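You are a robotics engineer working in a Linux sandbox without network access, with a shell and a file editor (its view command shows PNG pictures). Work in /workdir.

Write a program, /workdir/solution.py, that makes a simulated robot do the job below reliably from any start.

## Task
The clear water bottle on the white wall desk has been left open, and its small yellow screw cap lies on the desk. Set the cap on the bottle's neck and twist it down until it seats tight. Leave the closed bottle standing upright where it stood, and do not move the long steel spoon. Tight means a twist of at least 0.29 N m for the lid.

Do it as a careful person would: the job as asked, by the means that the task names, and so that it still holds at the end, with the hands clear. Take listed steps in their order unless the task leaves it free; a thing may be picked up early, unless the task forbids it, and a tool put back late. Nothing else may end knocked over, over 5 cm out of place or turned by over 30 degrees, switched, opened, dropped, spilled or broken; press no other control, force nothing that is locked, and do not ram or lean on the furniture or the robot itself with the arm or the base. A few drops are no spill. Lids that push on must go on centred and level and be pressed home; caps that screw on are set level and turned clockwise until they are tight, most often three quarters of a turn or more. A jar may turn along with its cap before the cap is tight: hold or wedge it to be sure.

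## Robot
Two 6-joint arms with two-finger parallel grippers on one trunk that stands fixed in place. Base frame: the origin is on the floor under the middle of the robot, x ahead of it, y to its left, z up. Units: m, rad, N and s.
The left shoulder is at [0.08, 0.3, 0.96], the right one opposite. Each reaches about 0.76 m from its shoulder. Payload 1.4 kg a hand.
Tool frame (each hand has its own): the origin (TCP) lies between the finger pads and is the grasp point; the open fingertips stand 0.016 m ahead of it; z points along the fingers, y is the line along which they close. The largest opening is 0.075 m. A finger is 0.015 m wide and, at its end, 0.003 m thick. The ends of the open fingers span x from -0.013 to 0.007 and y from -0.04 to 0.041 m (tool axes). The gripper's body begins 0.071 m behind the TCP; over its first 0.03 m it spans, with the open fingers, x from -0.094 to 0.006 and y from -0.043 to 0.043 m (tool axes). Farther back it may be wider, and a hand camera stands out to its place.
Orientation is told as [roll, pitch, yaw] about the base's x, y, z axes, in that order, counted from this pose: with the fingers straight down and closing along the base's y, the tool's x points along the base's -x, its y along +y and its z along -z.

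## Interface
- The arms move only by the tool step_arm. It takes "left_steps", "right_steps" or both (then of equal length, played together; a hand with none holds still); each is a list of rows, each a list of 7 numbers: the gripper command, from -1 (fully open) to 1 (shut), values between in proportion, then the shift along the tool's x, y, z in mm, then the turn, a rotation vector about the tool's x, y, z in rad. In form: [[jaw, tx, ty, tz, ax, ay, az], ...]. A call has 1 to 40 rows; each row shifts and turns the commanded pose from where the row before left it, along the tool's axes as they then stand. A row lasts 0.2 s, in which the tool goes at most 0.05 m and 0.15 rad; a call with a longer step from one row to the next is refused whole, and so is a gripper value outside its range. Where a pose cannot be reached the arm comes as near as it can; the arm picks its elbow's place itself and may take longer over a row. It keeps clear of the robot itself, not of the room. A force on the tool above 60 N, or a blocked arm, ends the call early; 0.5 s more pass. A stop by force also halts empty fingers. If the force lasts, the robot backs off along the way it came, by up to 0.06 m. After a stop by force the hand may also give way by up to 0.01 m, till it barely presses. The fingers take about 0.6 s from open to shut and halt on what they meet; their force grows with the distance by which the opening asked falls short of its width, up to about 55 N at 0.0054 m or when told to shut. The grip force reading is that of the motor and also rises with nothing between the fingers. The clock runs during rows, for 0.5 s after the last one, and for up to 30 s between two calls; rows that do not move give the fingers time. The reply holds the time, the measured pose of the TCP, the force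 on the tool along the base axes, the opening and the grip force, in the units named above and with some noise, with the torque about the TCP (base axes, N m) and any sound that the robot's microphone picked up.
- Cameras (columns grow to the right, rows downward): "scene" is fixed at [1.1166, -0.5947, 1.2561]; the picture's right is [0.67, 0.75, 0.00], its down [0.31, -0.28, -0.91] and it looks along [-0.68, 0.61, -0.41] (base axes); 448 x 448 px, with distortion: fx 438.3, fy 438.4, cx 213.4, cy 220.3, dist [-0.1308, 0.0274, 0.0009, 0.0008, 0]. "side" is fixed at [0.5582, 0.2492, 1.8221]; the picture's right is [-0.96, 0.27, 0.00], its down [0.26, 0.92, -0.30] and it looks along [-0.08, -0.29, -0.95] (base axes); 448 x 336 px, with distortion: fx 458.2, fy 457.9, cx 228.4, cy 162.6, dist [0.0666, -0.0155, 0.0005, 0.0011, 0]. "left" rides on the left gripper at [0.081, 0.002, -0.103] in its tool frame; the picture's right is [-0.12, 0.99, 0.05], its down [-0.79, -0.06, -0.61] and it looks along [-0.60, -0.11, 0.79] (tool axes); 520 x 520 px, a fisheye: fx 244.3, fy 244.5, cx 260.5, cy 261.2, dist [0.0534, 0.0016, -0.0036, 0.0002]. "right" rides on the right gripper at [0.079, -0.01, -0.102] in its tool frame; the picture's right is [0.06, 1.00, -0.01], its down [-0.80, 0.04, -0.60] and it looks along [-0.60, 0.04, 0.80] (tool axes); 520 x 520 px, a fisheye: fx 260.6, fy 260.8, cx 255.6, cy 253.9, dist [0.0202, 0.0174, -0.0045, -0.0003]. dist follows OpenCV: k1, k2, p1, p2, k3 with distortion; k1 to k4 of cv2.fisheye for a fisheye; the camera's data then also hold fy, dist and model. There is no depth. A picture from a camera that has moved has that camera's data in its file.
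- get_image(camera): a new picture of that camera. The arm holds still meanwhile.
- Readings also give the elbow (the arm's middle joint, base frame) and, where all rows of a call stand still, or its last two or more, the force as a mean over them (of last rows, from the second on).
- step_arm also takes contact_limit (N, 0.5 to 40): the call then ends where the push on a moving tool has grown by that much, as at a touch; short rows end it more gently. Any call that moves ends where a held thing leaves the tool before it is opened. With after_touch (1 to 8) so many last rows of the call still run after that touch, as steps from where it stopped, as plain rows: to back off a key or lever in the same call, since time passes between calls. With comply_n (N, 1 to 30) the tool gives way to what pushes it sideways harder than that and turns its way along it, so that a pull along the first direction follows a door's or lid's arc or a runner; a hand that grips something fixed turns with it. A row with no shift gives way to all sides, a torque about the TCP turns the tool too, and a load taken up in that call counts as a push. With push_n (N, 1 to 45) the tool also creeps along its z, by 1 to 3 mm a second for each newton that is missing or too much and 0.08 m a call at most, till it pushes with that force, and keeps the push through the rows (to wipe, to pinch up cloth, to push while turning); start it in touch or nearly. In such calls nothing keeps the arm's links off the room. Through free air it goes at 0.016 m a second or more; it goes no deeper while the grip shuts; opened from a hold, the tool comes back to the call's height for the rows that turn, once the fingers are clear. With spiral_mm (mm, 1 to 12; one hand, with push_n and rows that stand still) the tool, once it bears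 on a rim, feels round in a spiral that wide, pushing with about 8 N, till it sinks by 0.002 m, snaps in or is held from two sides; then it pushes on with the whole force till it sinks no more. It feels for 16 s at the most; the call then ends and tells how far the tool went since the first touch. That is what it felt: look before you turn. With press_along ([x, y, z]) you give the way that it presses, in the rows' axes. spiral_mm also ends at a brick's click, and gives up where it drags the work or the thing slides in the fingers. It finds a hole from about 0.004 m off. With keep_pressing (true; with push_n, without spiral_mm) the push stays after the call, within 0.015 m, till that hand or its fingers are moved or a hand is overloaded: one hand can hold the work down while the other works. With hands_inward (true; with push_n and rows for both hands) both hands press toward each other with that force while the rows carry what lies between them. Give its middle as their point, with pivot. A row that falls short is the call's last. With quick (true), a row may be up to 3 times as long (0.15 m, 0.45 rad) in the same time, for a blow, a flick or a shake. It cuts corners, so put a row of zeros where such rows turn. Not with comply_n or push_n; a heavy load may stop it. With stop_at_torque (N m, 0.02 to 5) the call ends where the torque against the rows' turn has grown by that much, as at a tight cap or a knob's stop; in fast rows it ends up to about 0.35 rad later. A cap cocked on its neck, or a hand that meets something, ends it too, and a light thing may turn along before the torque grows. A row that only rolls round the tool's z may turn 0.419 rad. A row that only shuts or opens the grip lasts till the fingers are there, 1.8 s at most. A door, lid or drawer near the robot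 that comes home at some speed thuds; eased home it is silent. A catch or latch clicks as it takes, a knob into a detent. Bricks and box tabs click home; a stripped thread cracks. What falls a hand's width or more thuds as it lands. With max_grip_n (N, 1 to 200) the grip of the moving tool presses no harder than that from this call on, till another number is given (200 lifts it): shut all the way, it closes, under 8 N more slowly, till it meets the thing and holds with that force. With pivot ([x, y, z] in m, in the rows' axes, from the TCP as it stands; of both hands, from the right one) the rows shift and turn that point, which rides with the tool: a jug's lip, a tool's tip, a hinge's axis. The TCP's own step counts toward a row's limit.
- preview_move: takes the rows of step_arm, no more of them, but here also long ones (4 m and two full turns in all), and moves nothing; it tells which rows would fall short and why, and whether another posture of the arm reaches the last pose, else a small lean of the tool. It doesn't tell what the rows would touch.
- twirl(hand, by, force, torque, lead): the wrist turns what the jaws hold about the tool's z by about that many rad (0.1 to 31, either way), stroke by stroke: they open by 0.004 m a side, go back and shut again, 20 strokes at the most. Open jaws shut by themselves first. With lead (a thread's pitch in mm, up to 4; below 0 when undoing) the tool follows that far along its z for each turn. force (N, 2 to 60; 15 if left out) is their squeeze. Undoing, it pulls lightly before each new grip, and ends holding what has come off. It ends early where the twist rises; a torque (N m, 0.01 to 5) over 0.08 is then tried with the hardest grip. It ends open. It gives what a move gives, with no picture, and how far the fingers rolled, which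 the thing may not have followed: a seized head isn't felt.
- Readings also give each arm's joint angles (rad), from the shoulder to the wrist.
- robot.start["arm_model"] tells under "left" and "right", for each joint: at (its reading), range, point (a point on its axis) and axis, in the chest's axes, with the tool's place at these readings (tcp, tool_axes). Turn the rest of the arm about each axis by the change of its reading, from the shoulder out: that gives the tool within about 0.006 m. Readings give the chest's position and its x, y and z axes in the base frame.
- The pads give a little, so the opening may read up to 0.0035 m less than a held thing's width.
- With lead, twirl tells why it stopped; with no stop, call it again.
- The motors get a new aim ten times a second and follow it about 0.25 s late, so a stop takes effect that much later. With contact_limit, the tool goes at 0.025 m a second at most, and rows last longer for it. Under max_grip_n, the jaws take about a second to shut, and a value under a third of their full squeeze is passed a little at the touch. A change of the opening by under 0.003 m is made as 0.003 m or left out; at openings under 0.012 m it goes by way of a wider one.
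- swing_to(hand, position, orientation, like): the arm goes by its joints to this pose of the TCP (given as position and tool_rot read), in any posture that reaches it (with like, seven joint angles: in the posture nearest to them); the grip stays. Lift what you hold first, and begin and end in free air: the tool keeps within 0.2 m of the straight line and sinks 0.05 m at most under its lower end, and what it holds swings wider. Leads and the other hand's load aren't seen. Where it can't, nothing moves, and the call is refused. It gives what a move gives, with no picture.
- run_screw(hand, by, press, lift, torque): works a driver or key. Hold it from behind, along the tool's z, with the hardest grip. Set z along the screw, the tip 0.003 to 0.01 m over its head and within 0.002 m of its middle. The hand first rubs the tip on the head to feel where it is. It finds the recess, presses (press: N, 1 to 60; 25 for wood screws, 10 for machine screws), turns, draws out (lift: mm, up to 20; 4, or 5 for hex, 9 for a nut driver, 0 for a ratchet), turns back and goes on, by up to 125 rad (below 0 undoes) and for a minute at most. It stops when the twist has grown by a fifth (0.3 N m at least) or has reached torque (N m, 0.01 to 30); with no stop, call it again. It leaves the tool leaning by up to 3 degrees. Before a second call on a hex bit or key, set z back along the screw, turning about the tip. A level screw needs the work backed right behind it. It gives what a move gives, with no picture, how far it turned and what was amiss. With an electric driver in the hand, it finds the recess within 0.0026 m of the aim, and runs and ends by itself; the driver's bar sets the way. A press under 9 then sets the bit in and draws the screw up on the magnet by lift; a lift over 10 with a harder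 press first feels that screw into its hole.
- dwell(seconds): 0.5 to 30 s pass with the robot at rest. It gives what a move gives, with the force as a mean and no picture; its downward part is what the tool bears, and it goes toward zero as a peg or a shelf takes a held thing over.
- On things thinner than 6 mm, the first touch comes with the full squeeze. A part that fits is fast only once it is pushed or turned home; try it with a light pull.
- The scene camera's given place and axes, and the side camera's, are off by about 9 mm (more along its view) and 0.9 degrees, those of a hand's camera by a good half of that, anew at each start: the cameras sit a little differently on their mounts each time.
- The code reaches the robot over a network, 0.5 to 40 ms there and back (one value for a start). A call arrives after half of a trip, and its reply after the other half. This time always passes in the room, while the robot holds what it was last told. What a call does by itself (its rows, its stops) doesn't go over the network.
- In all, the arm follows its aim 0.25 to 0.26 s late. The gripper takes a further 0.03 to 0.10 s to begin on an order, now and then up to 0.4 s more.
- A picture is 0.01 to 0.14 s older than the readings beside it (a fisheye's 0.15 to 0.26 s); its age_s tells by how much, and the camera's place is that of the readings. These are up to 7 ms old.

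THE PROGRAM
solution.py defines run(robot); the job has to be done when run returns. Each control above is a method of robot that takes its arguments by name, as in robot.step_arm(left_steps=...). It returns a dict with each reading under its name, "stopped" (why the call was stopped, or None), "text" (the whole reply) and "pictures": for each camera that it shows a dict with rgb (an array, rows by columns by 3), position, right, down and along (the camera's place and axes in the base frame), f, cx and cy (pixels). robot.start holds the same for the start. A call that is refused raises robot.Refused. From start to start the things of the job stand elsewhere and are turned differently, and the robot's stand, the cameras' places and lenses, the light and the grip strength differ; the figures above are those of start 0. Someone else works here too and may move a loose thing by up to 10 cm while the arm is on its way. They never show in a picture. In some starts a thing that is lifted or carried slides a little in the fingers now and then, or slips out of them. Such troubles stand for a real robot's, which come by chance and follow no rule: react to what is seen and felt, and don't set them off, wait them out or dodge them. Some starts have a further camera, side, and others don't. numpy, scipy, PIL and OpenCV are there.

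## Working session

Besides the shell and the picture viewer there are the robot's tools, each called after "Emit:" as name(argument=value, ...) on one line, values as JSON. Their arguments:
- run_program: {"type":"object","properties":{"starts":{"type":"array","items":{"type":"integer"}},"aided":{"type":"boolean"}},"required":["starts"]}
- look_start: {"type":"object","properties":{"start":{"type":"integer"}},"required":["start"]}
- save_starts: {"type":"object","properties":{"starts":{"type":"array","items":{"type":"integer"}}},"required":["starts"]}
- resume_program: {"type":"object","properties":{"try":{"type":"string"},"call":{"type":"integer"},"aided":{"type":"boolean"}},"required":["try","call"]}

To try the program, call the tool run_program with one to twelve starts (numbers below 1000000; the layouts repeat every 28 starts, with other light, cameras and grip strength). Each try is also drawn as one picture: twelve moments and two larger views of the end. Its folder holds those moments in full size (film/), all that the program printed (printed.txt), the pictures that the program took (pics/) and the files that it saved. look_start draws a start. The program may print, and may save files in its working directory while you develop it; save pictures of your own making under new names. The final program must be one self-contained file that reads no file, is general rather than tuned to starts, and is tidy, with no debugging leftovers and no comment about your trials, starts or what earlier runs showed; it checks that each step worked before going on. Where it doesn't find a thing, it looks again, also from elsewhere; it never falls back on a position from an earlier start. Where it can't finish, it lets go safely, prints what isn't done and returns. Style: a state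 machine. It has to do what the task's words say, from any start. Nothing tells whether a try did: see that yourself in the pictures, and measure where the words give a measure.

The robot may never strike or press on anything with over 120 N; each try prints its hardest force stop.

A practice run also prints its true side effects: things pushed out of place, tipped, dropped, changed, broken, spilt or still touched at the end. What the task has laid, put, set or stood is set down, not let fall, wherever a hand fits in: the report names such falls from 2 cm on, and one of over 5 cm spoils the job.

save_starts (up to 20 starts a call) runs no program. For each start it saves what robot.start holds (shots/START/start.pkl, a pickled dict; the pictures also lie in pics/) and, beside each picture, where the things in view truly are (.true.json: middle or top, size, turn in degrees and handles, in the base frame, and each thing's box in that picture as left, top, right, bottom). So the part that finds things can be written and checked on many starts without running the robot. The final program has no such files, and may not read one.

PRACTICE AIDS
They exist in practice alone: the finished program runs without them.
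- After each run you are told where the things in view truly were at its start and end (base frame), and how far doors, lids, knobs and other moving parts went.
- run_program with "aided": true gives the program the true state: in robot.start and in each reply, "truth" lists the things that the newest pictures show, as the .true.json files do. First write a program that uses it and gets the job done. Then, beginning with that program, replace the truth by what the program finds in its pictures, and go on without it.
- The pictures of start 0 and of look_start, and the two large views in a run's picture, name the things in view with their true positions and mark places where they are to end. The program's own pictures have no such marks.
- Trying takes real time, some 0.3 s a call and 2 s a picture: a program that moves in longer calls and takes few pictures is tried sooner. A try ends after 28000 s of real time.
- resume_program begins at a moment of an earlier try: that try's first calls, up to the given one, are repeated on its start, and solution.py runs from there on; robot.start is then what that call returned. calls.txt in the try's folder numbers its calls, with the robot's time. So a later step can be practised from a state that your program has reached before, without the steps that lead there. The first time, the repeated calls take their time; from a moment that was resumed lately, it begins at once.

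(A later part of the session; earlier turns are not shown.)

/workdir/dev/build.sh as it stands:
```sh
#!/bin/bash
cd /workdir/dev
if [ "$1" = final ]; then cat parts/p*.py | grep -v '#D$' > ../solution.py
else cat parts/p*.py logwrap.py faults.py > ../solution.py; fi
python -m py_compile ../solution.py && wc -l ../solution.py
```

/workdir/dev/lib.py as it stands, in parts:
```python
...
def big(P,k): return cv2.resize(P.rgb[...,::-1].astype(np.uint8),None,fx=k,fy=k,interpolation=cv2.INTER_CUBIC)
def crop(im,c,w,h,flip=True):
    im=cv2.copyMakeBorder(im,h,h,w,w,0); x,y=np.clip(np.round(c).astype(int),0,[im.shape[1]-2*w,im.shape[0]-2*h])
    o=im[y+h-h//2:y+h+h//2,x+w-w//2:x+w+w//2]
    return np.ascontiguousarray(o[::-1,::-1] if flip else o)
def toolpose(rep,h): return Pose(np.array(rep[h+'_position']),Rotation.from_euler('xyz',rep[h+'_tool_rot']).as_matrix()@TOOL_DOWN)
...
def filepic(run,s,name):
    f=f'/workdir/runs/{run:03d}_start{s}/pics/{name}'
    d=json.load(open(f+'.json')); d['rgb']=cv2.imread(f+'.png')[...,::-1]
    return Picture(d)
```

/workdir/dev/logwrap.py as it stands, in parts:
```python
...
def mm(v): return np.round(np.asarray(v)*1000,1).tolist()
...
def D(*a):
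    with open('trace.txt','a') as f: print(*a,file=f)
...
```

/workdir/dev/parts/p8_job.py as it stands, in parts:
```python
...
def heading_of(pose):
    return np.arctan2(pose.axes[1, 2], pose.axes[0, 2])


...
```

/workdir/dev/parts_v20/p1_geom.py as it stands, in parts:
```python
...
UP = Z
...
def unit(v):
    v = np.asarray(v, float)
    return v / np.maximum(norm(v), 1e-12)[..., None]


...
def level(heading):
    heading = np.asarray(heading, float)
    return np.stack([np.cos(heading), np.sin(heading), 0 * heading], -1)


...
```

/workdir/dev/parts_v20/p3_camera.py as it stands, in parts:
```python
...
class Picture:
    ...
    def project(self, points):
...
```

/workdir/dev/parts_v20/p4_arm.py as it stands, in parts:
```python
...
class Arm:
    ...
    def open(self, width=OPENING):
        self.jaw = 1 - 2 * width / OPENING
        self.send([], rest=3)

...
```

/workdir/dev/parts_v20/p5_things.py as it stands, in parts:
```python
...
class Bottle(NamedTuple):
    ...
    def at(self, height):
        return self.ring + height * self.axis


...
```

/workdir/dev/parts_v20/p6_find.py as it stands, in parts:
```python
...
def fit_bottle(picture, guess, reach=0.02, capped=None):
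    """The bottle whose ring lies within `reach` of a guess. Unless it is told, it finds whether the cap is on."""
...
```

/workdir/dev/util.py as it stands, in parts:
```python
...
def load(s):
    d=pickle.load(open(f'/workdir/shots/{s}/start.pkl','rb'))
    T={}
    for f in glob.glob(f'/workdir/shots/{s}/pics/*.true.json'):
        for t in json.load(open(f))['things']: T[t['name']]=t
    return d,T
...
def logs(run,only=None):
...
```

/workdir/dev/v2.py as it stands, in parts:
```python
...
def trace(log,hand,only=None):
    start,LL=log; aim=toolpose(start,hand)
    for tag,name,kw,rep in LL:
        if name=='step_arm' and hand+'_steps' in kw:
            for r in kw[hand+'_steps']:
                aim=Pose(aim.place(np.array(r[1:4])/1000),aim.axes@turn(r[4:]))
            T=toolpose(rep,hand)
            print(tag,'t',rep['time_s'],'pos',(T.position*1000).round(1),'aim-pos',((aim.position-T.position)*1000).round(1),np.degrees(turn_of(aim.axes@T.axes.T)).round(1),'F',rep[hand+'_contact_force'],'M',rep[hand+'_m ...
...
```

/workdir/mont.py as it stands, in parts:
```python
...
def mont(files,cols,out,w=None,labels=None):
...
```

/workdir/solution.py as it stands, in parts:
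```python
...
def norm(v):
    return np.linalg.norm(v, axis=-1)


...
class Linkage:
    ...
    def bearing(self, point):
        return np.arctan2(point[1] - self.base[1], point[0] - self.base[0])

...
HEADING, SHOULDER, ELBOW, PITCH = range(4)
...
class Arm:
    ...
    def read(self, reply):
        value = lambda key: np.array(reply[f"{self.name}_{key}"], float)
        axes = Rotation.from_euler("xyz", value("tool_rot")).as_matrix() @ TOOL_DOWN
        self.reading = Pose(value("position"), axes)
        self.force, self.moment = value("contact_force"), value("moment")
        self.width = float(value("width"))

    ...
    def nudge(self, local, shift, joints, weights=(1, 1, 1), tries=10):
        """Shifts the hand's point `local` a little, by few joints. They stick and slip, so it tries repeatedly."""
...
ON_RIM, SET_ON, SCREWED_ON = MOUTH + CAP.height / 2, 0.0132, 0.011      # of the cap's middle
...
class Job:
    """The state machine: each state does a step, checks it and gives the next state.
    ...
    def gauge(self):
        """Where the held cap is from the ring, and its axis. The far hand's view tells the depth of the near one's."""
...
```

Emit:
run_program(starts=[622980,859820,905510,370824,936722,372608,874042,218353,766409,488869,455371,670485])

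```text
start 622980: the program ran to its end; ended at 383 s after 295 calls; force stops 0; side effects: none; picture: runs/038_start622980/film.png
truly, at the start (base frame, m): water bottle middle [0.584, 0.259, 0.846], turned -156.0 degrees; long spoon middle [0.769, 0.021, 0.742], turned 40.0 degrees; lid middle [0.616, 0.149, 0.746], turned -40.0 degrees
truly, at the end (base frame, m): water bottle middle [0.587, 0.26, 0.846], turned -159.0 degrees; long spoon middle [0.769, 0.021, 0.742], turned 40.0 degrees; lid middle [0.587, 0.26, 0.95], turned 28.0 degrees
truly, parts that move: cardboard box left flap turns from -90 (shut) to 60 (open) degrees: 15 at the start, 15 to 15 on the way, 15 at the end; hamper lid turns from 0 (shut) to 60 (open) degrees: -0 at the start, -0 to -0 on the way, -0 at the end
Done: the cap was turned by 273 degrees, until the twist read 0.85 N m, and the bottle stands where it stood.

start 859820: the program ran to its end; ended at 342 s after 287 calls; force stops 0; side effects: none; picture: runs/038_start859820/film.png
truly, at the start (base frame, m): water bottle middle [0.488, -0.135, 0.848], turned -40.0 degrees; long spoon middle [0.487, -0.551, 0.743], turned -9.0 degrees; lid middle [0.483, -0.351, 0.748], turned -89.0 degrees; earthenware pot middle [0.51, -0.69, 0.779], turned -117.0 degrees; clear tub middle [0.715, -0.571, 0.759], turned -76.0 degrees
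truly, at the end (base frame, m): water bottle middle [0.487, -0.135, 0.848], turned -41.0 degrees; long spoon middle [0.487, -0.551, 0.743], turned -9.0 degrees; lid middle [0.487, -0.135, 0.951], turned 52.0 degrees
truly, parts that move: cardboard box left flap turns from -90 (shut) to 60 (open) degrees: 10.1 at the start, 10.1 to 10.1 on the way, 10.1 at the end; hamper lid turns from 0 (shut) to 60 (open) degrees: -0 at the start, -0 to -0 on the way, -0 at the end
Done: the cap was turned by 271 degrees, until the twist read 0.78 N m, and the bottle stands where it stood.

start 905510: the program ran to its end; ended at 356 s after 271 calls; force stops 0; side effects: none; picture: runs/038_start905510/film.png
truly, at the start (base frame, m): water bottle middle [0.503, 0.151, 0.847], turned -139.0 degrees; long spoon middle [0.737, -0.094, 0.742], turned 33.0 degrees; lid middle [0.603, 0.053, 0.747], turned -47.0 degrees
truly, at the end (base frame, m): water bottle middle [0.505, 0.151, 0.847], turned -140.0 degrees; long spoon middle [0.737, -0.094, 0.742], turned 33.0 degrees; lid middle [0.505, 0.151, 0.95], turned 16.0 degrees
truly, parts that move: cardboard box left flap turns from -90 (shut) to 60 (open) degrees: 26 at the start, 26 to 26 on the way, 26 at the end; hamper lid turns from 0 (shut) to 60 (open) degrees: -0 at the start, -0 to -0 on the way, -0 at the end
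Done: the cap was turned by 275 degrees, until the twist read 0.68 N m, and the bottle stands where it stood.

start 370824: the program ran to its end; ended at 372 s after 287 calls; force stops 0; side effects: none; picture: runs/038_start370824/film.png
truly, at the start (base frame, m): water bottle middle [0.568, 0.261, 0.853], turned 100.0 degrees; long spoon middle [0.736, -0.099, 0.748], turned 32.0 degrees; lid middle [0.604, 0.051, 0.753], turned -48.0 degrees
truly, at the end (base frame, m): water bottle middle [0.569, 0.258, 0.853], turned 96.0 degrees; long spoon middle [0.736, -0.099, 0.748], turned 32.0 degrees; lid middle [0.569, 0.258, 0.956], turned 22.0 degrees
truly, parts that move: cardboard box left flap turns from -90 (shut) to 60 (open) degrees: 28.7 at the start, 28.7 to 28.7 on the way, 28.7 at the end; hamper lid turns from 0 (shut) to 60 (open) degrees: -0 at the start, -0 to -0 on the way, -0 at the end
Done: the cap was turned by 274 degrees, until the twist read 0.67 N m, and the bottle stands where it stood.

start 936722: the program ran to its end; ended at 494 s after 343 calls; force stops 0; side effects: none; picture: runs/038_start936722/film.png
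truly, at the start (base frame, m): water bottle middle [0.643, 0.192, 0.843], turned 120.0 degrees; long spoon middle [0.791, -0.087, 0.739], turned 32.0 degrees; lid middle [0.659, 0.063, 0.743], turned -48.0 degrees
truly, at the end (base frame, m): water bottle middle [0.648, 0.19, 0.843], turned 120.0 degrees; long spoon middle [0.791, -0.087, 0.739], turned 32.0 degrees; lid middle [0.648, 0.19, 0.947], turned 8.0 degrees
truly, parts that move: cardboard box left flap turns from -90 (shut) to 60 (open) degrees: 42.1 at the start, 42.1 to 42.1 on the way, 42.1 at the end; hamper lid turns from 0 (shut) to 60 (open) degrees: -0 at the start, -0 to -0 on the way, -0 at the end
Trouble: the left arm was stopped: stopped in row 7 (left hand): the held thing left the tool; the commanded pose is now the measured one
Done: the cap was turned by 271 degrees, until the twist read 0.74 N m, and the bottle stands where it stood.

start 372608: the program ran to its end; ended at 360 s after 268 calls; force stops 0; side effects: none; picture: runs/038_start372608/film.png
truly, at the start (base frame, m): water bottle middle [0.49, 0.156, 0.839], turned 65.0 degrees; long spoon middle [0.783, -0.051, 0.735], turned 35.0 degrees; lid middle [0.643, 0.091, 0.739], turned -45.0 degrees
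truly, at the end (base frame, m): water bottle middle [0.495, 0.156, 0.839], turned 63.0 degrees; long spoon middle [0.783, -0.051, 0.735], turned 35.0 degrees; lid middle [0.495, 0.156, 0.943], turned -22.0 degrees
truly, parts that move: cardboard box left flap turns from -90 (shut) to 60 (open) degrees: 39.9 at the start, 39.9 to 39.9 on the way, 39.9 at the end; hamper lid turns from 0 (shut) to 60 (open) degrees: -0 at the start, -0 to -0 on the way, -0 at the end
Done: the cap was turned by 277 degrees, until the twist read 0.74 N m, and the bottle stands where it stood.

start 874042: the program ran to its end; ended at 293 s after 227 calls; force stops 0; side effects: none; picture: runs/038_start874042/film.png
truly, at the start (base frame, m): water bottle middle [0.525, 0.261, 0.843], turned 29.0 degrees; long spoon middle [0.736, 0.015, 0.739], turned 42.0 degrees; lid middle [0.581, 0.14, 0.743], turned -38.0 degrees
truly, at the end (base frame, m): water bottle middle [0.526, 0.258, 0.843], turned 28.0 degrees; long spoon middle [0.736, 0.015, 0.739], turned 42.0 degrees; lid middle [0.526, 0.258, 0.947], turned -17.0 degrees
truly, parts that move: cardboard box left flap turns from -90 (shut) to 60 (open) degrees: 26.8 at the start, 26.8 to 26.8 on the way, 26.8 at the end; hamper lid turns from 0 (shut) to 60 (open) degrees: -0 at the start, -0 to -0 on the way, -0 at the end
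Done: the cap was turned by 276 degrees, until the twist read 0.82 N m, and the bottle stands where it stood.

start 218353: the program ran to its end; ended at 412 s after 305 calls; force stops 0; side effects: none; picture: runs/038_start218353/film.png
truly, at the start (base frame, m): water bottle middle [0.65, 0.102, 0.842], turned 87.0 degrees; long spoon middle [0.699, -0.117, 0.737], turned 30.0 degrees; lid middle [0.572, 0.037, 0.742], turned -50.0 degrees
truly, at the end (base frame, m): water bottle middle [0.658, 0.104, 0.842], turned 85.0 degrees; long spoon middle [0.699, -0.117, 0.737], turned 30.0 degrees; lid middle [0.658, 0.104, 0.945], turned -14.0 degrees
truly, parts that move: cardboard box left flap turns from -90 (shut) to 60 (open) degrees: 50.8 at the start, 50.8 to 50.8 on the way, 50.8 at the end; hamper lid turns from 0 (shut) to 60 (open) degrees: -0 at the start, -0 to -0 on the way, -0 at the end
Done: the cap was turned by 273 degrees, until the twist read 0.82 N m, and the bottle stands where it stood.

start 766409: the program ran to its end; ended at 292 s after 223 calls; force stops 0; side effects: none; picture: runs/038_start766409/film.png
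truly, at the start (base frame, m): water bottle middle [0.404, 0.036, 0.847], turned -26.0 degrees; long spoon middle [0.69, -0.154, 0.742], turned 30.0 degrees; lid middle [0.562, 0.0, 0.747], turned -50.0 degrees
truly, at the end (base frame, m): water bottle middle [0.404, 0.038, 0.847], turned -27.0 degrees; long spoon middle [0.69, -0.154, 0.742], turned 30.0 degrees; lid middle [0.404, 0.038, 0.95], turned 62.0 degrees
truly, parts that move: hamper lid turns from 0 (shut) to 60 (open) degrees: -0 at the start, -0 to -0 on the way, -0 at the end; cardboard box left flap turns from -90 (shut) to 60 (open) degrees: 17.8 at the start, 17.8 to 17.8 on the way, 17.8 at the end
Done: the cap was turned by 272 degrees, until the twist read 0.59 N m, and the bottle stands where it stood.

start 488869: the program ran to its end; ended at 303 s after 238 calls; force stops 0; side effects: none; picture: runs/038_start488869/film.png
truly, at the start (base frame, m): water bottle middle [0.478, 0.3, 0.849], turned -83.0 degrees; long spoon middle [0.71, -0.03, 0.745], turned 40.0 degrees; lid middle [0.559, 0.1, 0.749], turned -40.0 degrees
truly, at the end (base frame, m): water bottle middle [0.475, 0.3, 0.849], turned -84.0 degrees; long spoon middle [0.71, -0.03, 0.745], turned 40.0 degrees; lid middle [0.475, 0.3, 0.953], turned 35.0 degrees
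truly, parts that move: hamper lid turns from 0 (shut) to 60 (open) degrees: -0 at the start, -0 to -0 on the way, -0 at the end; cardboard box left flap turns from -90 (shut) to 60 (open) degrees: 59.6 at the start, 59.6 to 59.6 on the way, 59.6 at the end
Done: the cap was turned by 280 degrees, until the twist read 0.69 N m, and the bottle stands where it stood.

start 455371: the program ran to its end; ended at 385 s after 289 calls; force stops 0; side effects: none; picture: runs/038_start455371/film.png
truly, at the start (base frame, m): water bottle middle [0.579, 0.096, 0.844], turned -77.0 degrees; long spoon middle [0.766, -0.108, 0.74], turned 30.0 degrees; lid middle [0.638, 0.046, 0.744], turned -50.0 degrees
truly, at the end (base frame, m): water bottle middle [0.581, 0.09, 0.844], turned -80.0 degrees; long spoon middle [0.766, -0.108, 0.74], turned 30.0 degrees; lid middle [0.581, 0.09, 0.948], turned -17.0 degrees
truly, parts that move: cardboard box left flap turns from -90 (shut) to 60 (open) degrees: 20.4 at the start, 20.4 to 20.4 on the way, 20.4 at the end; hamper lid turns from 0 (shut) to 60 (open) degrees: -0 at the start, -0 to -0 on the way, -0 at the end
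Done: the cap was turned by 276 degrees, until the twist read 0.80 N m, and the bottle stands where it stood.

start 670485: the program ran to its end; ended at 385 s after 296 calls; force stops 0; side effects: none; picture: runs/038_start670485/film.png
truly, at the start (base frame, m): water bottle middle [0.571, 0.208, 0.854], turned 101.0 degrees; long spoon middle [0.795, -0.043, 0.75], turned 35.0 degrees; lid middle [0.656, 0.101, 0.754], turned -45.0 degrees
truly, at the end (base frame, m): water bottle middle [0.572, 0.21, 0.854], turned 99.0 degrees; long spoon middle [0.795, -0.043, 0.75], turned 35.0 degrees; lid middle [0.572, 0.21, 0.958], turned 20.0 degrees
truly, parts that move: cardboard box left flap turns from -90 (shut) to 60 (open) degrees: 36.8 at the start, 36.8 to 36.8 on the way, 36.8 at the end; hamper lid turns from 0 (shut) to 60 (open) degrees: -0 at the start, -0 to -0 on the way, -0 at the end
Done: the cap was turned by 276 degrees, until the twist read 0.71 N m, and the bottle stands where it stood.
```

```bash
cd /workdir; cd dev; cat > t80.py <<'E'
from lib import *
d='/workdir/runs/038_start859820'
fs=sorted((f.split('/')[-1][:-5] for f in glob.glob(d+'/pics/*.json')),key=lambda f:int(f.split('_')[0]))
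print(' '.join(f[:5] for f in fs[8:]))
W=[f for f in fs if 'left' in f for j in [json.load(open(f'{d}/pics/{f}.json'))] if -0.1<j['along'][2]<0.35 and 0.92<j['position'][2]<1.02]
P=filepic(38,859820,W[0]); b=fit_bottle(P,P.position+0.24*unit(P.axes[:,2]*[1,1,0])-0.02*UP,0.05,False); ims=[]
for f in W[1:]:
    P=filepic(38,859820,f); ims.append(crop(big(P,3),P.project(b.at(0.014))*3,160,190))
mont(ims,8,'/workdir/m1.png',labels=[f[:3] for f in W[1:]])
E
python t80.py
```

```text
017_r 020_r 023_r 026_r 028_r 033_r 036_r 039_l 041_r 042_l 043_r 044_l 049_r 050_l 053_r 054_l 058_r 059_l 062_r 063_l 067_r 068_l 072_r 073_l 075_r 076_l 081_r 082_l 088_r 089_l 091_r 092_l 098_r 099_l 105_r 106_l 108_r 109_l 114_r 115_l 119_r 120_l 124_r 125_l 127_r 128_l 131_r 132_l 135_r 136_l 138_r 139_l 141_l 143_l 146_l 148_l 168_r 173_r 203_r 234_r 263_r 293_r 319_r
```

View /workdir/m1.png

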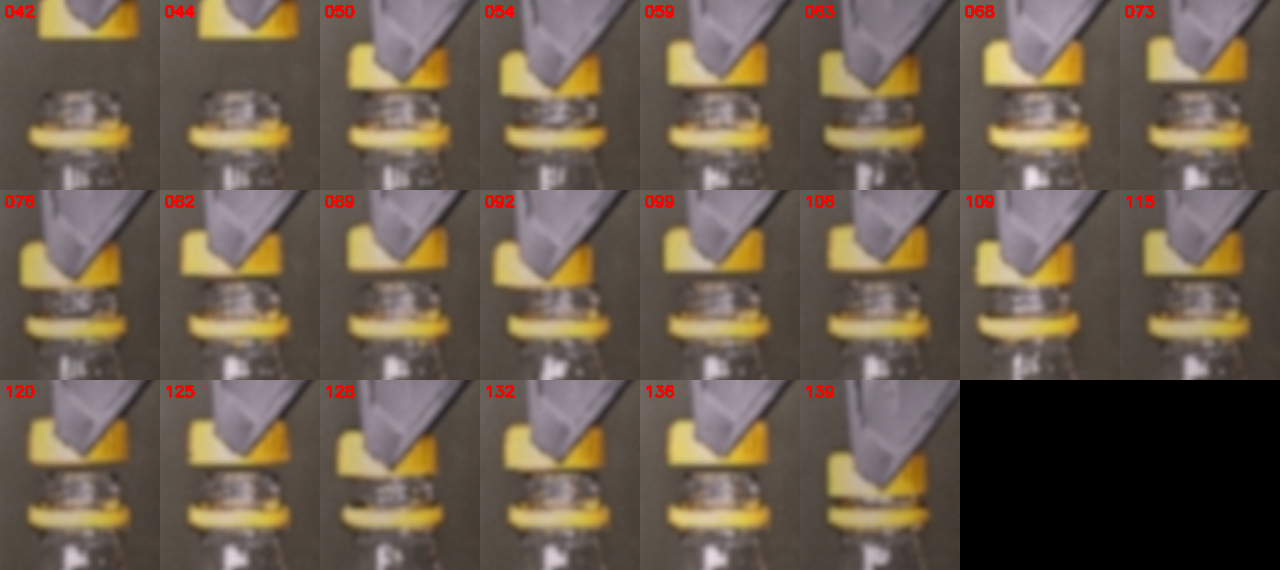

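```bash
cd /workdir; cmp solution.py dev/final_v20.py && echo same; diff -rq dev/parts dev/parts_v20; cd dev; cat > t81.py <<'E'
import glob,json,re,numpy as np,collections,os
N={}
for d in sorted(glob.glob('/workdir/runs/0*_start*')):
    run=int(d.split('/')[-1][:3]); s=int(d.split('_start')[1].split('_')[0])
    if run<16 or run in(19,20,21,22,26): continue
    far='left' if s%28==24 else 'right'
    n=sum(-0.1<j['along'][2]<0.35 and 0.92<j['position'][2]<1.02 for f in glob.glob(d+f'/pics/*_{far}.json') for j in [json.load(open(f))])
    if n: N[run,s]=n-3
print(len(N),sorted(collections.Counter(N.values()).items())); print([(k,k[1]%28,v) for k,v in N.items() if v>7])
for f in sorted(glob.glob('/workdir/runs/0*/trace.txt')):
    run=int(f.split('/')[-2][:3])
    if run<16 or run in(20,21,22): continue
    G=[(np.array(eval(a)),np.array(eval(b))) for a,b in re.findall(r'gauge (\[.*?\]).*lid(\[.*?\])',open(f).read())]
    for (a,ta),(b,tb) in zip(G,G[1:]):
        if np.hypot(*a[:2])<0.9 and 17.5<a[2]<28.5 and b[2]>16.35: print(f.split('/')[-2],'miss',a,ta,'->',b,tb)
E
python t81.py
```

```text
same
148 [(2, 70), (3, 13), (4, 12), (5, 16), (6, 13), (7, 5), (8, 5), (9, 5), (10, 2), (11, 4), (15, 1), (20, 1), (21, 1)]
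[((17, 75), 19, 9), ((17, 81), 25, 11), ((18, 123), 11, 11), ((18, 84), 0, 8), ((23, 726889), 9, 21), ((24, 623094), 10, 9), ((25, 699325), 25, 8), ((28, 1401), 1, 9), ((32, 605048), 24, 11), ((33, 542679), 11, 8), ((33, 590507), 15, 15), ((33, 939398), 26, 9), ((35, 542679), 11, 11), ((36, 603552), 12, 10), ((37, 12588), 16, 8), ((37, 317006), 18, 9), ((37, 321565), 13, 10), ((37, 806987), 27, 8), ((38, 859820), 24, 20)]
016_start61 miss [ 0.5 -0.4 21.9] [ 1.   0.  22.5] -> [-0.3  0.1 20.3] [ 0.   0.  20.5]
016_start67 miss [-0.8 -0.1 24. ] [-1.   0.  24.5] -> [ 5.4 -0.3 20.2] [ 5.   1.  20.5]
016_start68 miss [-0.3  0.  21.9] [-1.   1.  22.5] -> [ 5.4 -1.4 19.3] [ 5.  -2.  20.5]
017_start74 miss [ 0.4  0.8 24.1] [ 1.   1.  24.5] -> [ 5.8 -2.  19.1] [ 6.  -1.  20.5]
017_start75 miss [ 0.2  0.  22.4] [ 1.   0.  22.5] -> [ 2.4 -2.1 19.6] [ 4.  -3.  20.5]
017_start75 miss [-0.4  0.  24.6] [ 0.   0.  24.5] -> [ 3.3 -2.7 19.7] [ 3.  -2.  20.5]
017_start81 miss [-0.4 -0.5 23.1] [ 0.   0.  24.5] -> [ 3.4 -1.3 19.9] [ 3.  -1.  21.5]
017_start81 miss [-0.2 -0.8 25.9] [ 0.  -1.  26.5] -> [ 3.1 -1.8 19.2] [ 4.  -2.  20.5]
018_start106 miss [-0.2 -0.7 24.6] [-1.  -1.  25.5] -> [ 4.1 -1.5 19.4] [ 3.  -1.  21.5]
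018_start108 miss [-0.2  0.7 23. ] [ 0.   1.  23.5] -> [ 0.9  0.4 18.4] [ 2.   1.  19.5]
018_start123 miss [-0.2 -0.2 22.6] [ 0.   1.  23.5] -> [ 3.1 -0.2 20. ] [ 3.   0.  21.5]
018_start123 miss [-0.4 -0.8 23.6] [-1.   0.  24.5] -> [-0.6 -0.7 23.6] [-1.   0.  24.5]
018_start123 miss [ 0.2 -0.6 24.8] [ 0.   0.  25.5] -> [ 2.  -0.4 19.5] [ 3.  -1.  20.5]
018_start84 miss [-0.   0.1 22.8] [ 0.   0.  23.5] -> [-0.4  1.3 19.5] [ 2.   1.  20.5]
018_start87 miss [-0.   0.4 23.1] [-1.   1.  23.5] -> [ 2.1  1.  19.2] [ 3.   1.  20.5]
028_start1401 miss [-0.  -0.3 24. ] [ 0.   0.  24.5] -> [ 2.7 -1.2 19.3] [ 3.  -1.  20.5]
028_start1401 miss [-0.2  0.6 24.1] [ 0.   1.  24.5] -> [ 2.4  0.2 19.3] [ 3.   0.  20.5]
028_start1403 miss [-0.2 -0.3 25.6] [ 0.   0.  25.5] -> [ 2.7 -0.6 20.8] [ 3.  -1.  20.5]
034_start66 miss [ 0.1  0.5 22.9] [ 0.   2.  23.5] -> [ 3.9 -0.5 19.7] [ 5.   0.  20.5]
034_start830835 miss [ 0.1  0.5 23. ] [ 1.   1.  22.5] -> [ 2.4 -0.3 21. ] [ 5.  -2.  21.5]
035_start542679 miss [ 0.1 -0.7 24.8] [ 0.   0.  25.5] -> [ 0.4 -0.7 20.2] [ 2.  -1.  21.5]
035_start542679 miss [ 0.4 -0.7 20.2] [ 2.  -1.  21.5] -> [ 0.6 -1.2 19.8] [ 9.  -2.  21.5]
035_start545531 miss [-0.6 -0.2 22.8] [-1.   0.  23.5] -> [ 0.9 -0.8 17.6] [ 1.  -1.  18.5]
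```

```bash
cd /workdir/dev; cat > t82.py <<'E'
from lib import *
import re
R=[]
for f in sorted(glob.glob('/workdir/runs/0*/trace.txt')):
    run=int(f.split('/')[-2][:3]); s=int(f.split('/')[-2].split('_start')[1].split('_')[0])
    if run<16 or run in(19,20,21,22): continue
    G=[(np.array(eval(a)),np.array(eval(b))) for a,b in re.findall(r'gauge (\[.*?\]).*lid(\[.*?\])',open(f).read())]
    if not G: continue
    near='right' if s%28==24 else 'left'
    T=next(toolpose(rep,near) for tag,name,kw,rep in logs(run,s)[s][1] if tag=='seat_cap' and name=='step_arm'); h=level(heading_of(T)); side=np.cross(UP,h)
    for (a,ta),(b,tb) in zip(G,G[1:]):
        if np.hypot(*a[:2])<0.95 and 21<a[2]<28.5: R.append([b[2]<16.35,a@h,a@side,a[2],ta@h,ta@side,b@h,b@side,tb@h,tb@side])
R=np.array(R,float)
for k in(1,0): r=R[R[:,0]==k]; print(k,len(r),r[:,1:].mean(0).round(2),r[:,1:].std(0).round(2))
for c in(1,2,3):
    o=np.argsort(R[:,c]); print(c,[(round(float(R[p,c].mean()),2),round(float(R[p,0].mean()),2)) for p in np.array_split(o,3)])
E
python t82.py
```

```text
1 51 [ 0.02 -0.1  24.07 -0.24  0.    0.3  -0.01  1.15  1.58] [0.42 0.41 1.22 0.67 0.59 0.27 0.15 0.77 1.14]
0 30 [ 0.08 -0.3  23.78 -0.08 -0.06  1.87  0.66  2.24  0.95] [0.37 0.51 1.01 0.74 0.78 1.77 1.1  1.76 1.24]
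1 [(-0.39, 0.7), (-0.02, 0.56), (0.52, 0.63)]
2 [(-0.68, 0.48), (-0.2, 0.7), (0.36, 0.7)]
3 [(22.64, 0.56), (24.01, 0.7), (25.24, 0.63)]
```

```bash
cd /workdir/dev
cat > exp_seat.py <<'E'

def seat_many(self):
    arm = self.near; out = level(arm.link.bearing(self.ring)); offset = self.gauge()[0]
    if self.stood is None: self.stood = self.ring
    while self.trial < 15:
        bias = (0, -0.0009, -0.0018)[self.trial % 3]; self.trial += 1
        hover = (ON_RIM + 0.005) * UP + bias * out
        for _ in range(10):
            if offset[2] < ON_RIM + 0.002: arm.nudge(self.held, hover - offset, [SHOULDER], (0, 0, 0.3))
            elif norm((offset - hover)[:2]) < 0.0009 and offset[2] < hover[2] + 0.004:
                arm.nudge(self.held, (SET_ON - 0.009 - offset[2]) * UP, [SHOULDER], (0, 0, 1), tries=1)
                before, offset = offset, self.gauge()[0]; F = np.array([out, np.cross(UP, out), UP])
                D('TRIAL', [1000 * bias, *mm(F @ before), *mm(F @ offset)]); break
            else: arm.nudge(self.held, hover - offset, [HEADING, SHOULDER, PITCH], (1, 1, 0.3))
            offset = self.gauge()[0]
    return self.seat_once
Job.trial, Job.seat_once, Job.seat_cap = 0, Job.seat_cap, seat_many
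E
./build.sh; cat exp_seat.py >> ../solution.py; python -m py_compile ../solution.py
```

```text
1581 ../solution.py
```

Emit:
run_program(starts=[859820,726889,590507,123,542679,84,106,81], aided=true)

```text
start 859820: the program ran to its end; ended at 838 s after 656 calls; force stops 0; side effects: none; picture: runs/039_start859820/film.png
truly, at the start (base frame, m): water bottle middle [0.488, -0.135, 0.848], turned -40.0 degrees; long spoon middle [0.487, -0.551, 0.743], turned -9.0 degrees; lid middle [0.483, -0.351, 0.748], turned -89.0 degrees; earthenware pot middle [0.51, -0.69, 0.779], turned -117.0 degrees; clear tub middle [0.715, -0.571, 0.759], turned -76.0 degrees
truly, at the end (base frame, m): water bottle middle [0.481, -0.131, 0.848], turned -39.0 degrees; long spoon middle [0.487, -0.551, 0.743], turned -9.0 degrees; lid middle [0.481, -0.131, 0.951], turned 47.0 degrees
truly, parts that move: cardboard box left flap turns from -90 (shut) to 60 (open) degrees: 10.1 at the start, 10.1 to 10.1 on the way, 10.1 at the end; hamper lid turns from 0 (shut) to 60 (open) degrees: -0 at the start, -0 to -0 on the way, -0 at the end
Trouble: the bottle is not where it was
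Trouble: the bottle is not where it was
Trouble: the cap is not in the fingers as it was
Done: the cap was turned by 277 degrees, until the twist read 0.70 N m, and the bottle stands where it stood.

start 726889: the program ran to its end; ended at 724 s after 605 calls; force stops 0; side effects: none; picture: runs/039_start726889/film.png
truly, at the start (base frame, m): water bottle middle [0.65, 0.102, 0.842], turned 87.0 degrees; long spoon middle [0.699, -0.117, 0.737], turned 30.0 degrees; lid middle [0.572, 0.037, 0.742], turned -50.0 degrees; earthenware pot middle [0.816, -0.197, 0.773], turned 1.0 degrees
truly, at the end (base frame, m): water bottle middle [0.654, 0.104, 0.842], turned 87.0 degrees; long spoon middle [0.699, -0.117, 0.737], turned 30.0 degrees; lid middle [0.654, 0.104, 0.945], turned -11.0 degrees
truly, parts that move: cardboard box left flap turns from -90 (shut) to 60 (open) degrees: 50.8 at the start, 50.8 to 50.8 on the way, 50.8 at the end; hamper lid turns from 0 (shut) to 60 (open) degrees: -0 at the start, -0 to -0 on the way, -0 at the end
Done: the cap was turned by 279 degrees, until the twist read 0.77 N m, and the bottle stands where it stood.

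start 590507: the program ran to its end; ended at 673 s after 578 calls; force stops 0; side effects: none; picture: runs/039_start590507/film.png
truly, at the start (base frame, m): water bottle middle [0.492, 0.118, 0.84], turned -147.0 degrees; long spoon middle [0.683, -0.155, 0.735], turned 29.0 degrees; lid middle [0.558, 0.001, 0.74], turned -51.0 degrees
truly, at the end (base frame, m): water bottle middle [0.495, 0.121, 0.84], turned -146.0 degrees; long spoon middle [0.683, -0.155, 0.735], turned 29.0 degrees; lid middle [0.495, 0.121, 0.943], turned 28.0 degrees
truly, parts that move: cardboard box left flap turns from -90 (shut) to 60 (open) degrees: 40.5 at the start, 40.5 to 40.5 on the way, 40.5 at the end; hamper lid turns from 0 (shut) to 60 (open) degrees: -0 at the start, -0 to -0 on the way, -0 at the end
Done: the cap was turned by 278 degrees, until the twist read 0.76 N m, and the bottle stands where it stood.

start 123: the program ran to its end; ended at 1065 s after 861 calls; force stops 0; side effects: none; picture: runs/039_start123/film.png
truly, at the start (base frame, m): water bottle middle [0.462, 0.267, 0.838], turned 13.0 degrees; long spoon middle [0.763, -0.031, 0.734], turned 35.0 degrees; lid middle [0.622, 0.111, 0.738], turned -45.0 degrees
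truly, at the end (base frame, m): water bottle middle [0.456, 0.263, 0.838], turned 9.0 degrees; long spoon middle [0.763, -0.031, 0.734], turned 35.0 degrees; lid middle [0.456, 0.263, 0.942], turned 88.0 degrees
truly, parts that move: hamper lid turns from 0 (shut) to 60 (open) degrees: -0 at the start, -0 to -0 on the way, -0 at the end; cardboard box left flap turns from -90 (shut) to 60 (open) degrees: 13.1 at the start, 13.1 to 13.1 on the way, 13.1 at the end
Trouble: the left hand does not get to its grip
Done: the cap was turned by 260 degrees, until the twist read 0.69 N m, and the bottle stands where it stood.

start 542679: the program ran to its end; ended at 713 s after 555 calls; force stops 0; side effects: none; picture: runs/039_start542679/film.png
truly, at the start (base frame, m): water bottle middle [0.462, 0.267, 0.838], turned 13.0 degrees; long spoon middle [0.763, -0.031, 0.734], turned 35.0 degrees; lid middle [0.622, 0.111, 0.738], turned -45.0 degrees
truly, at the end (base frame, m): water bottle middle [0.455, 0.272, 0.838], turned 12.0 degrees; long spoon middle [0.763, -0.031, 0.734], turned 35.0 degrees; lid middle [0.455, 0.272, 0.942], turned 33.0 degrees
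truly, parts that move: hamper lid turns from 0 (shut) to 60 (open) degrees: -0 at the start, -0 to -0 on the way, -0 at the end; cardboard box left flap turns from -90 (shut) to 60 (open) degrees: 13.1 at the start, 13.1 to 13.1 on the way, 13.1 at the end
Trouble: the bottle is not where it was
Trouble: the bottle is not where it was
Done: the cap was turned by 277 degrees, until the twist read 0.75 N m, and the bottle stands where it stood.

start 84: the program ran to its end; ended at 621 s after 528 calls; force stops 0; side effects: none; picture: runs/039_start84/film.png
truly, at the start (base frame, m): water bottle middle [0.511, 0.193, 0.843], turned 108.0 degrees; long spoon middle [0.779, -0.141, 0.739], turned 29.0 degrees; lid middle [0.656, 0.016, 0.743], turned -51.0 degrees
truly, at the end (base frame, m): water bottle middle [0.509, 0.191, 0.843], turned 103.0 degrees; long spoon middle [0.779, -0.141, 0.739], turned 29.0 degrees; lid middle [0.509, 0.191, 0.947], turned 21.0 degrees
truly, parts that move: cardboard box left flap turns from -90 (shut) to 60 (open) degrees: 34.9 at the start, 34.9 to 34.9 on the way, 34.9 at the end; hamper lid turns from 0 (shut) to 60 (open) degrees: -0 at the start, -0 to -0 on the way, -0 at the end
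Trouble: the bottle is not where it was
Done: the cap was turned by 275 degrees, until the twist read 0.67 N m, and the bottle stands where it stood.

start 106: the program ran to its end; ended at 792 s after 643 calls; force stops 0; side effects: none; picture: runs/039_start106/film.png
truly, at the start (base frame, m): water bottle middle [0.525, 0.261, 0.843], turned 29.0 degrees; long spoon middle [0.736, 0.015, 0.739], turned 42.0 degrees; lid middle [0.581, 0.14, 0.743], turned -38.0 degrees
truly, at the end (base frame, m): water bottle middle [0.52, 0.256, 0.843], turned 34.0 degrees; long spoon middle [0.736, 0.015, 0.739], turned 42.0 degrees; lid middle [0.52, 0.256, 0.947], turned -8.0 degrees
truly, parts that move: cardboard box left flap turns from -90 (shut) to 60 (open) degrees: 26.8 at the start, 26.8 to 26.8 on the way, 26.8 at the end; hamper lid turns from 0 (shut) to 60 (open) degrees: -0 at the start, -0 to -0 on the way, -0 at the end
Trouble: a move of the left arm was refused: row 1 steps farther than a row can; nothing moved
Done: the cap was turned by 258 degrees, until the twist read 0.70 N m, and the bottle stands where it stood.

start 81: the program ran to its end; ended at 667 s after 586 calls; force stops 0; side effects: none; picture: runs/039_start81/film.png
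truly, at the start (base frame, m): water bottle middle [0.571, 0.208, 0.854], turned 101.0 degrees; long spoon middle [0.795, -0.043, 0.75], turned 35.0 degrees; lid middle [0.656, 0.101, 0.754], turned -45.0 degrees
truly, at the end (base frame, m): water bottle middle [0.563, 0.209, 0.854], turned 93.0 degrees; long spoon middle [0.795, -0.043, 0.75], turned 35.0 degrees; lid middle [0.563, 0.209, 0.958], turned -13.0 degrees
truly, parts that move: cardboard box left flap turns from -90 (shut) to 60 (open) degrees: 36.8 at the start, 36.8 to 36.8 on the way, 36.8 at the end; hamper lid turns from 0 (shut) to 60 (open) degrees: -0 at the start, -0 to -0 on the way, -0 at the end
Done: the cap was turned by 290 degrees, until the twist read 0.70 N m, and the bottle stands where it stood.
```

```bash
cd /workdir && cp dev/final_v20.py solution.py && wc -l solution.py && ls runs | tail -5 && grep -h TRIAL runs/039_*/trace.txt | cut -c1-160 | head -100
```

```text
1456 solution.py
039_start590507
039_start726889
039_start81
039_start84
039_start859820
TRIAL [0, 0.3, 0.1, 24.1, 0.4, 0.0, 12.9]
TRIAL [-0.9, -1.1, 0.4, 24.6, 0.3, -0.1, 12.7]
TRIAL [-1.8, -2.4, 0.6, 25.0, -3.8, 0.2, 19.5]
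TRIAL [0, -0.4, 0.6, 23.2, 0.1, -0.3, 12.8]
TRIAL [-0.9, -1.0, 0.9, 24.0, -0.8, 0.9, 20.5]
TRIAL [-1.8, -1.8, -0.2, 26.1, -2.5, -0.3, 20.8]
TRIAL [0, 0.5, -0.2, 26.0, 0.8, -0.5, 12.7]
TRIAL [-0.9, -1.5, -0.6, 25.1, 0.9, -0.8, 21.7]
TRIAL [-1.8, -2.0, -0.2, 24.8, -1.0, -0.5, 21.5]
TRIAL [0, -0.0, -0.8, 23.3, 0.8, -0.4, 21.9]
TRIAL [-0.9, -0.2, 0.1, 25.6, 0.4, -1.3, 21.1]
TRIAL [-1.8, -2.2, -0.1, 23.7, 0.9, -1.5, 21.2]
TRIAL [0, 0.2, 0.4, 23.8, 2.6, 0.1, 19.3]
TRIAL [-0.9, -1.2, 0.7, 24.4, 0.9, -0.2, 14.4]
TRIAL [-1.8, -1.5, 0.1, 24.4, 0.1, -0.3, 21.4]
TRIAL [0, -0.3, -0.3, 22.9, 0.1, -0.2, 13.2]
TRIAL [-0.9, -1.4, -0.6, 25.5, -1.1, -0.5, 20.3]
TRIAL [-1.8, -2.4, -0.4, 25.7, -1.5, -0.4, 20.1]
TRIAL [0, -0.2, -0.7, 25.6, 0.3, -0.1, 14.4]
TRIAL [-0.9, -1.3, -0.0, 25.3, -2.3, -0.2, 20.1]
TRIAL [-1.8, -2.4, -0.3, 25.0, -4.2, -0.5, 20.2]
TRIAL [0, -0.2, 0.2, 23.9, -0.0, 0.0, 13.5]
TRIAL [-0.9, -0.3, 0.2, 24.2, 0.6, -0.4, 13.6]
TRIAL [-0.9, -1.0, -0.7, 22.9, -0.7, -0.6, 21.5]
TRIAL [-1.8, -2.5, 0.4, 25.1, -3.5, 1.7, 21.5]
TRIAL [0, -0.1, 0.4, 23.6, -0.9, 1.3, 20.4]
TRIAL [0, 0.0, -0.4, 23.2, -1.1, -0.7, 18.2]
TRIAL [-0.9, -0.8, 0.2, 24.6, -0.3, 0.5, 13.0]
TRIAL [-1.8, -2.3, 0.2, 22.8, 2.1, 0.1, 20.1]
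TRIAL [0, 0.0, 0.8, 25.1, 1.8, 0.8, 20.0]
TRIAL [-0.9, -1.7, 0.3, 24.5, 0.6, -0.1, 14.8]
TRIAL [-1.8, -1.6, -0.1, 24.3, 0.1, 0.2, 13.3]
TRIAL [0, -0.2, -0.5, 24.3, -0.1, 0.4, 13.3]
TRIAL [-1.8, -1.3, 0.4, 25.3, -0.7, 1.1, 18.4]
TRIAL [0, -0.2, 0.8, 24.3, 0.5, 1.3, 18.4]
TRIAL [-0.9, -0.7, 0.3, 24.5, 0.2, -0.2, 12.2]
TRIAL [0, 0.3, -0.8, 26.9, 0.3, -0.2, 11.7]
TRIAL [-0.9, -0.4, 0.3, 24.3, 19.3, -9.6, 13.8]
TRIAL [-1.8, -2.4, -0.2, 23.8, -0.9, 0.3, 17.8]
TRIAL [0, 0.1, -0.3, 25.3, 2.6, -0.7, 20.3]
TRIAL [-0.9, -1.5, -0.5, 25.8, -1.0, -0.7, 19.5]
TRIAL [-1.8, -1.5, -0.4, 26.6, -2.6, -1.0, 20.0]
TRIAL [0, -0.3, -0.8, 26.3, 0.1, -0.1, 13.1]
TRIAL [-0.9, -1.0, -0.1, 23.9, 1.5, -0.7, 20.3]
TRIAL [-1.8, -1.5, -0.7, 23.4, -0.7, -0.6, 20.1]
TRIAL [0, -0.3, -0.8, 23.4, 4.7, -0.7, 20.4]
TRIAL [-0.9, -1.0, 0.5, 26.4, 0.1, -0.0, 13.5]
TRIAL [-1.8, -1.7, 0.5, 22.2, -0.5, 0.4, 18.8]
TRIAL [0, 0.2, 0.7, 24.9, 1.7, 0.6, 20.4]
TRIAL [-0.9, -0.9, 0.5, 25.3, -0.9, 0.5, 20.2]
TRIAL [-1.8, -2.1, 0.8, 24.1, 0.2, -0.0, 13.3]
TRIAL [0, -0.6, -0.3, 23.4, -0.0, 0.3, 13.6]
TRIAL [-0.9, -1.6, -0.4, 26.1, -0.7, -1.0, 21.6]
TRIAL [-1.8, -1.5, 0.4, 25.7, -0.6, 0.2, 21.3]
TRIAL [0, 0.0, 0.4, 22.2, 0.6, -0.4, 12.6]
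TRIAL [-0.9, -0.4, 0.5, 24.3, 0.5, -0.1, 12.7]
TRIAL [-1.8, -2.6, -0.2, 24.7, 0.3, -0.1, 12.9]
TRIAL [0, -0.5, 0.1, 25.8, 2.2, 0.1, 19.7]
TRIAL [-0.9, -0.5, -0.6, 24.8, 0.1, -0.2, 13.3]
TRIAL [-1.8, -1.5, 0.4, 23.9, 3.4, 0.0, 20.5]
TRIAL [0, -0.8, -0.1, 23.4, 0.8, -0.7, 13.2]
TRIAL [-0.9, -1.8, -0.2, 25.2, 3.7, -0.7, 20.7]
TRIAL [-1.8, -1.5, 0.8, 25.6, -0.6, 0.9, 20.4]
TRIAL [0, 0.5, 0.8, 23.0, 1.2, -0.9, 13.3]
TRIAL [-0.9, -0.7, -0.5, 25.5, -1.1, -1.1, 21.4]
TRIAL [-1.8, -1.5, -0.7, 23.5, 1.9, -0.9, 15.2]
TRIAL [0, 0.5, 0.6, 24.8, 1.9, -1.0, 14.9]
TRIAL [-0.9, -0.5, 0.6, 25.9, 2.0, -1.0, 15.1]
TRIAL [-1.8, -0.9, -0.0, 22.7, 1.9, -1.0, 15.1]
TRIAL [0, -0.2, -0.2, 22.2, 3.3, -0.5, 19.5]
TRIAL [-0.9, -0.4, -0.3, 24.8, 0.3, 0.0, 12.4]
TRIAL [-1.8, -2.1, 0.0, 23.4, 0.6, 0.1, 12.5]
TRIAL [0, -0.6, -0.0, 25.5, -0.9, 1.0, 20.2]
TRIAL [-0.9, -1.3, -0.3, 22.6, -0.9, -1.5, 20.8]
TRIAL [-1.8, -2.0, 0.1, 23.7, -3.9, 1.7, 20.4]
TRIAL [0, -0.6, 0.1, 24.5, 0.3, 0.2, 14.4]
TRIAL [-0.9, -1.2, -0.2, 22.4, 1.1, -0.6, 20.1]
TRIAL [-1.8, -1.7, -0.7, 26.2, 2.9, -0.6, 20.3]
TRIAL [0, 0.1, -0.4, 24.1, -1.6, -0.7, 19.9]
TRIAL [-0.9, -0.9, 0.1, 24.6, 0.4, -0.0, 12.7]
TRIAL [-1.8, -1.9, -0.8, 23.2, -1.3, -1.1, 20.4]
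TRIAL [0, -0.3, 0.1, 23.3, 0.9, -0.2, 14.5]
TRIAL [-0.9, -0.6, -0.0, 22.5, -1.2, 0.2, 20.8]
TRIAL [-1.8, -2.1, -0.2, 24.4, -2.8, -0.1, 20.5]
TRIAL [0, -0.3, -0.0, 24.4, 0.2, -0.3, 12.8]
TRIAL [-1.8, -2.2, -0.7, 24.4, -3.1, -0.8, 19.4]
TRIAL [0, -0.5, -0.5, 24.8, 0.2, -0.5, 12.7]
TRIAL [-0.9, -1.4, -0.6, 24.7, 1.4, 0.1, 19.4]
TRIAL [-1.8, -2.1, -0.5, 24.6, -0.6, 0.4, 19.6]
TRIAL [0, -0.5, 0.6, 25.7, 1.7, 0.7, 19.0]
TRIAL [-0.9, -0.5, 0.7, 26.3, 0.5, -0.4, 12.8]
TRIAL [-1.8, -1.6, -0.4, 23.5, -2.0, -0.9, 19.8]
TRIAL [0, -0.4, -0.5, 24.4, 0.8, 0.8, 19.1]
TRIAL [-0.9, -1.3, 0.3, 23.6, -3.5, 0.3, 19.6]
TRIAL [-1.8, -1.4, 0.6, 25.9, -1.1, 0.6, 19.1]
TRIAL [0, -0.0, 0.4, 25.7, 0.3, -0.3, 13.0]
TRIAL [-0.9, -0.9, 0.8, 24.4, 2.6, 0.5, 19.9]
TRIAL [-1.8, -2.2, -0.8, 23.7, -1.8, -0.7, 20.2]
TRIAL [0, 0.3, 0.7, 24.9, 6.6, 0.4, 19.5]
TRIAL [-0.9, -0.5, 0.0, 24.5, -0.2, -0.1, 12.7]
```

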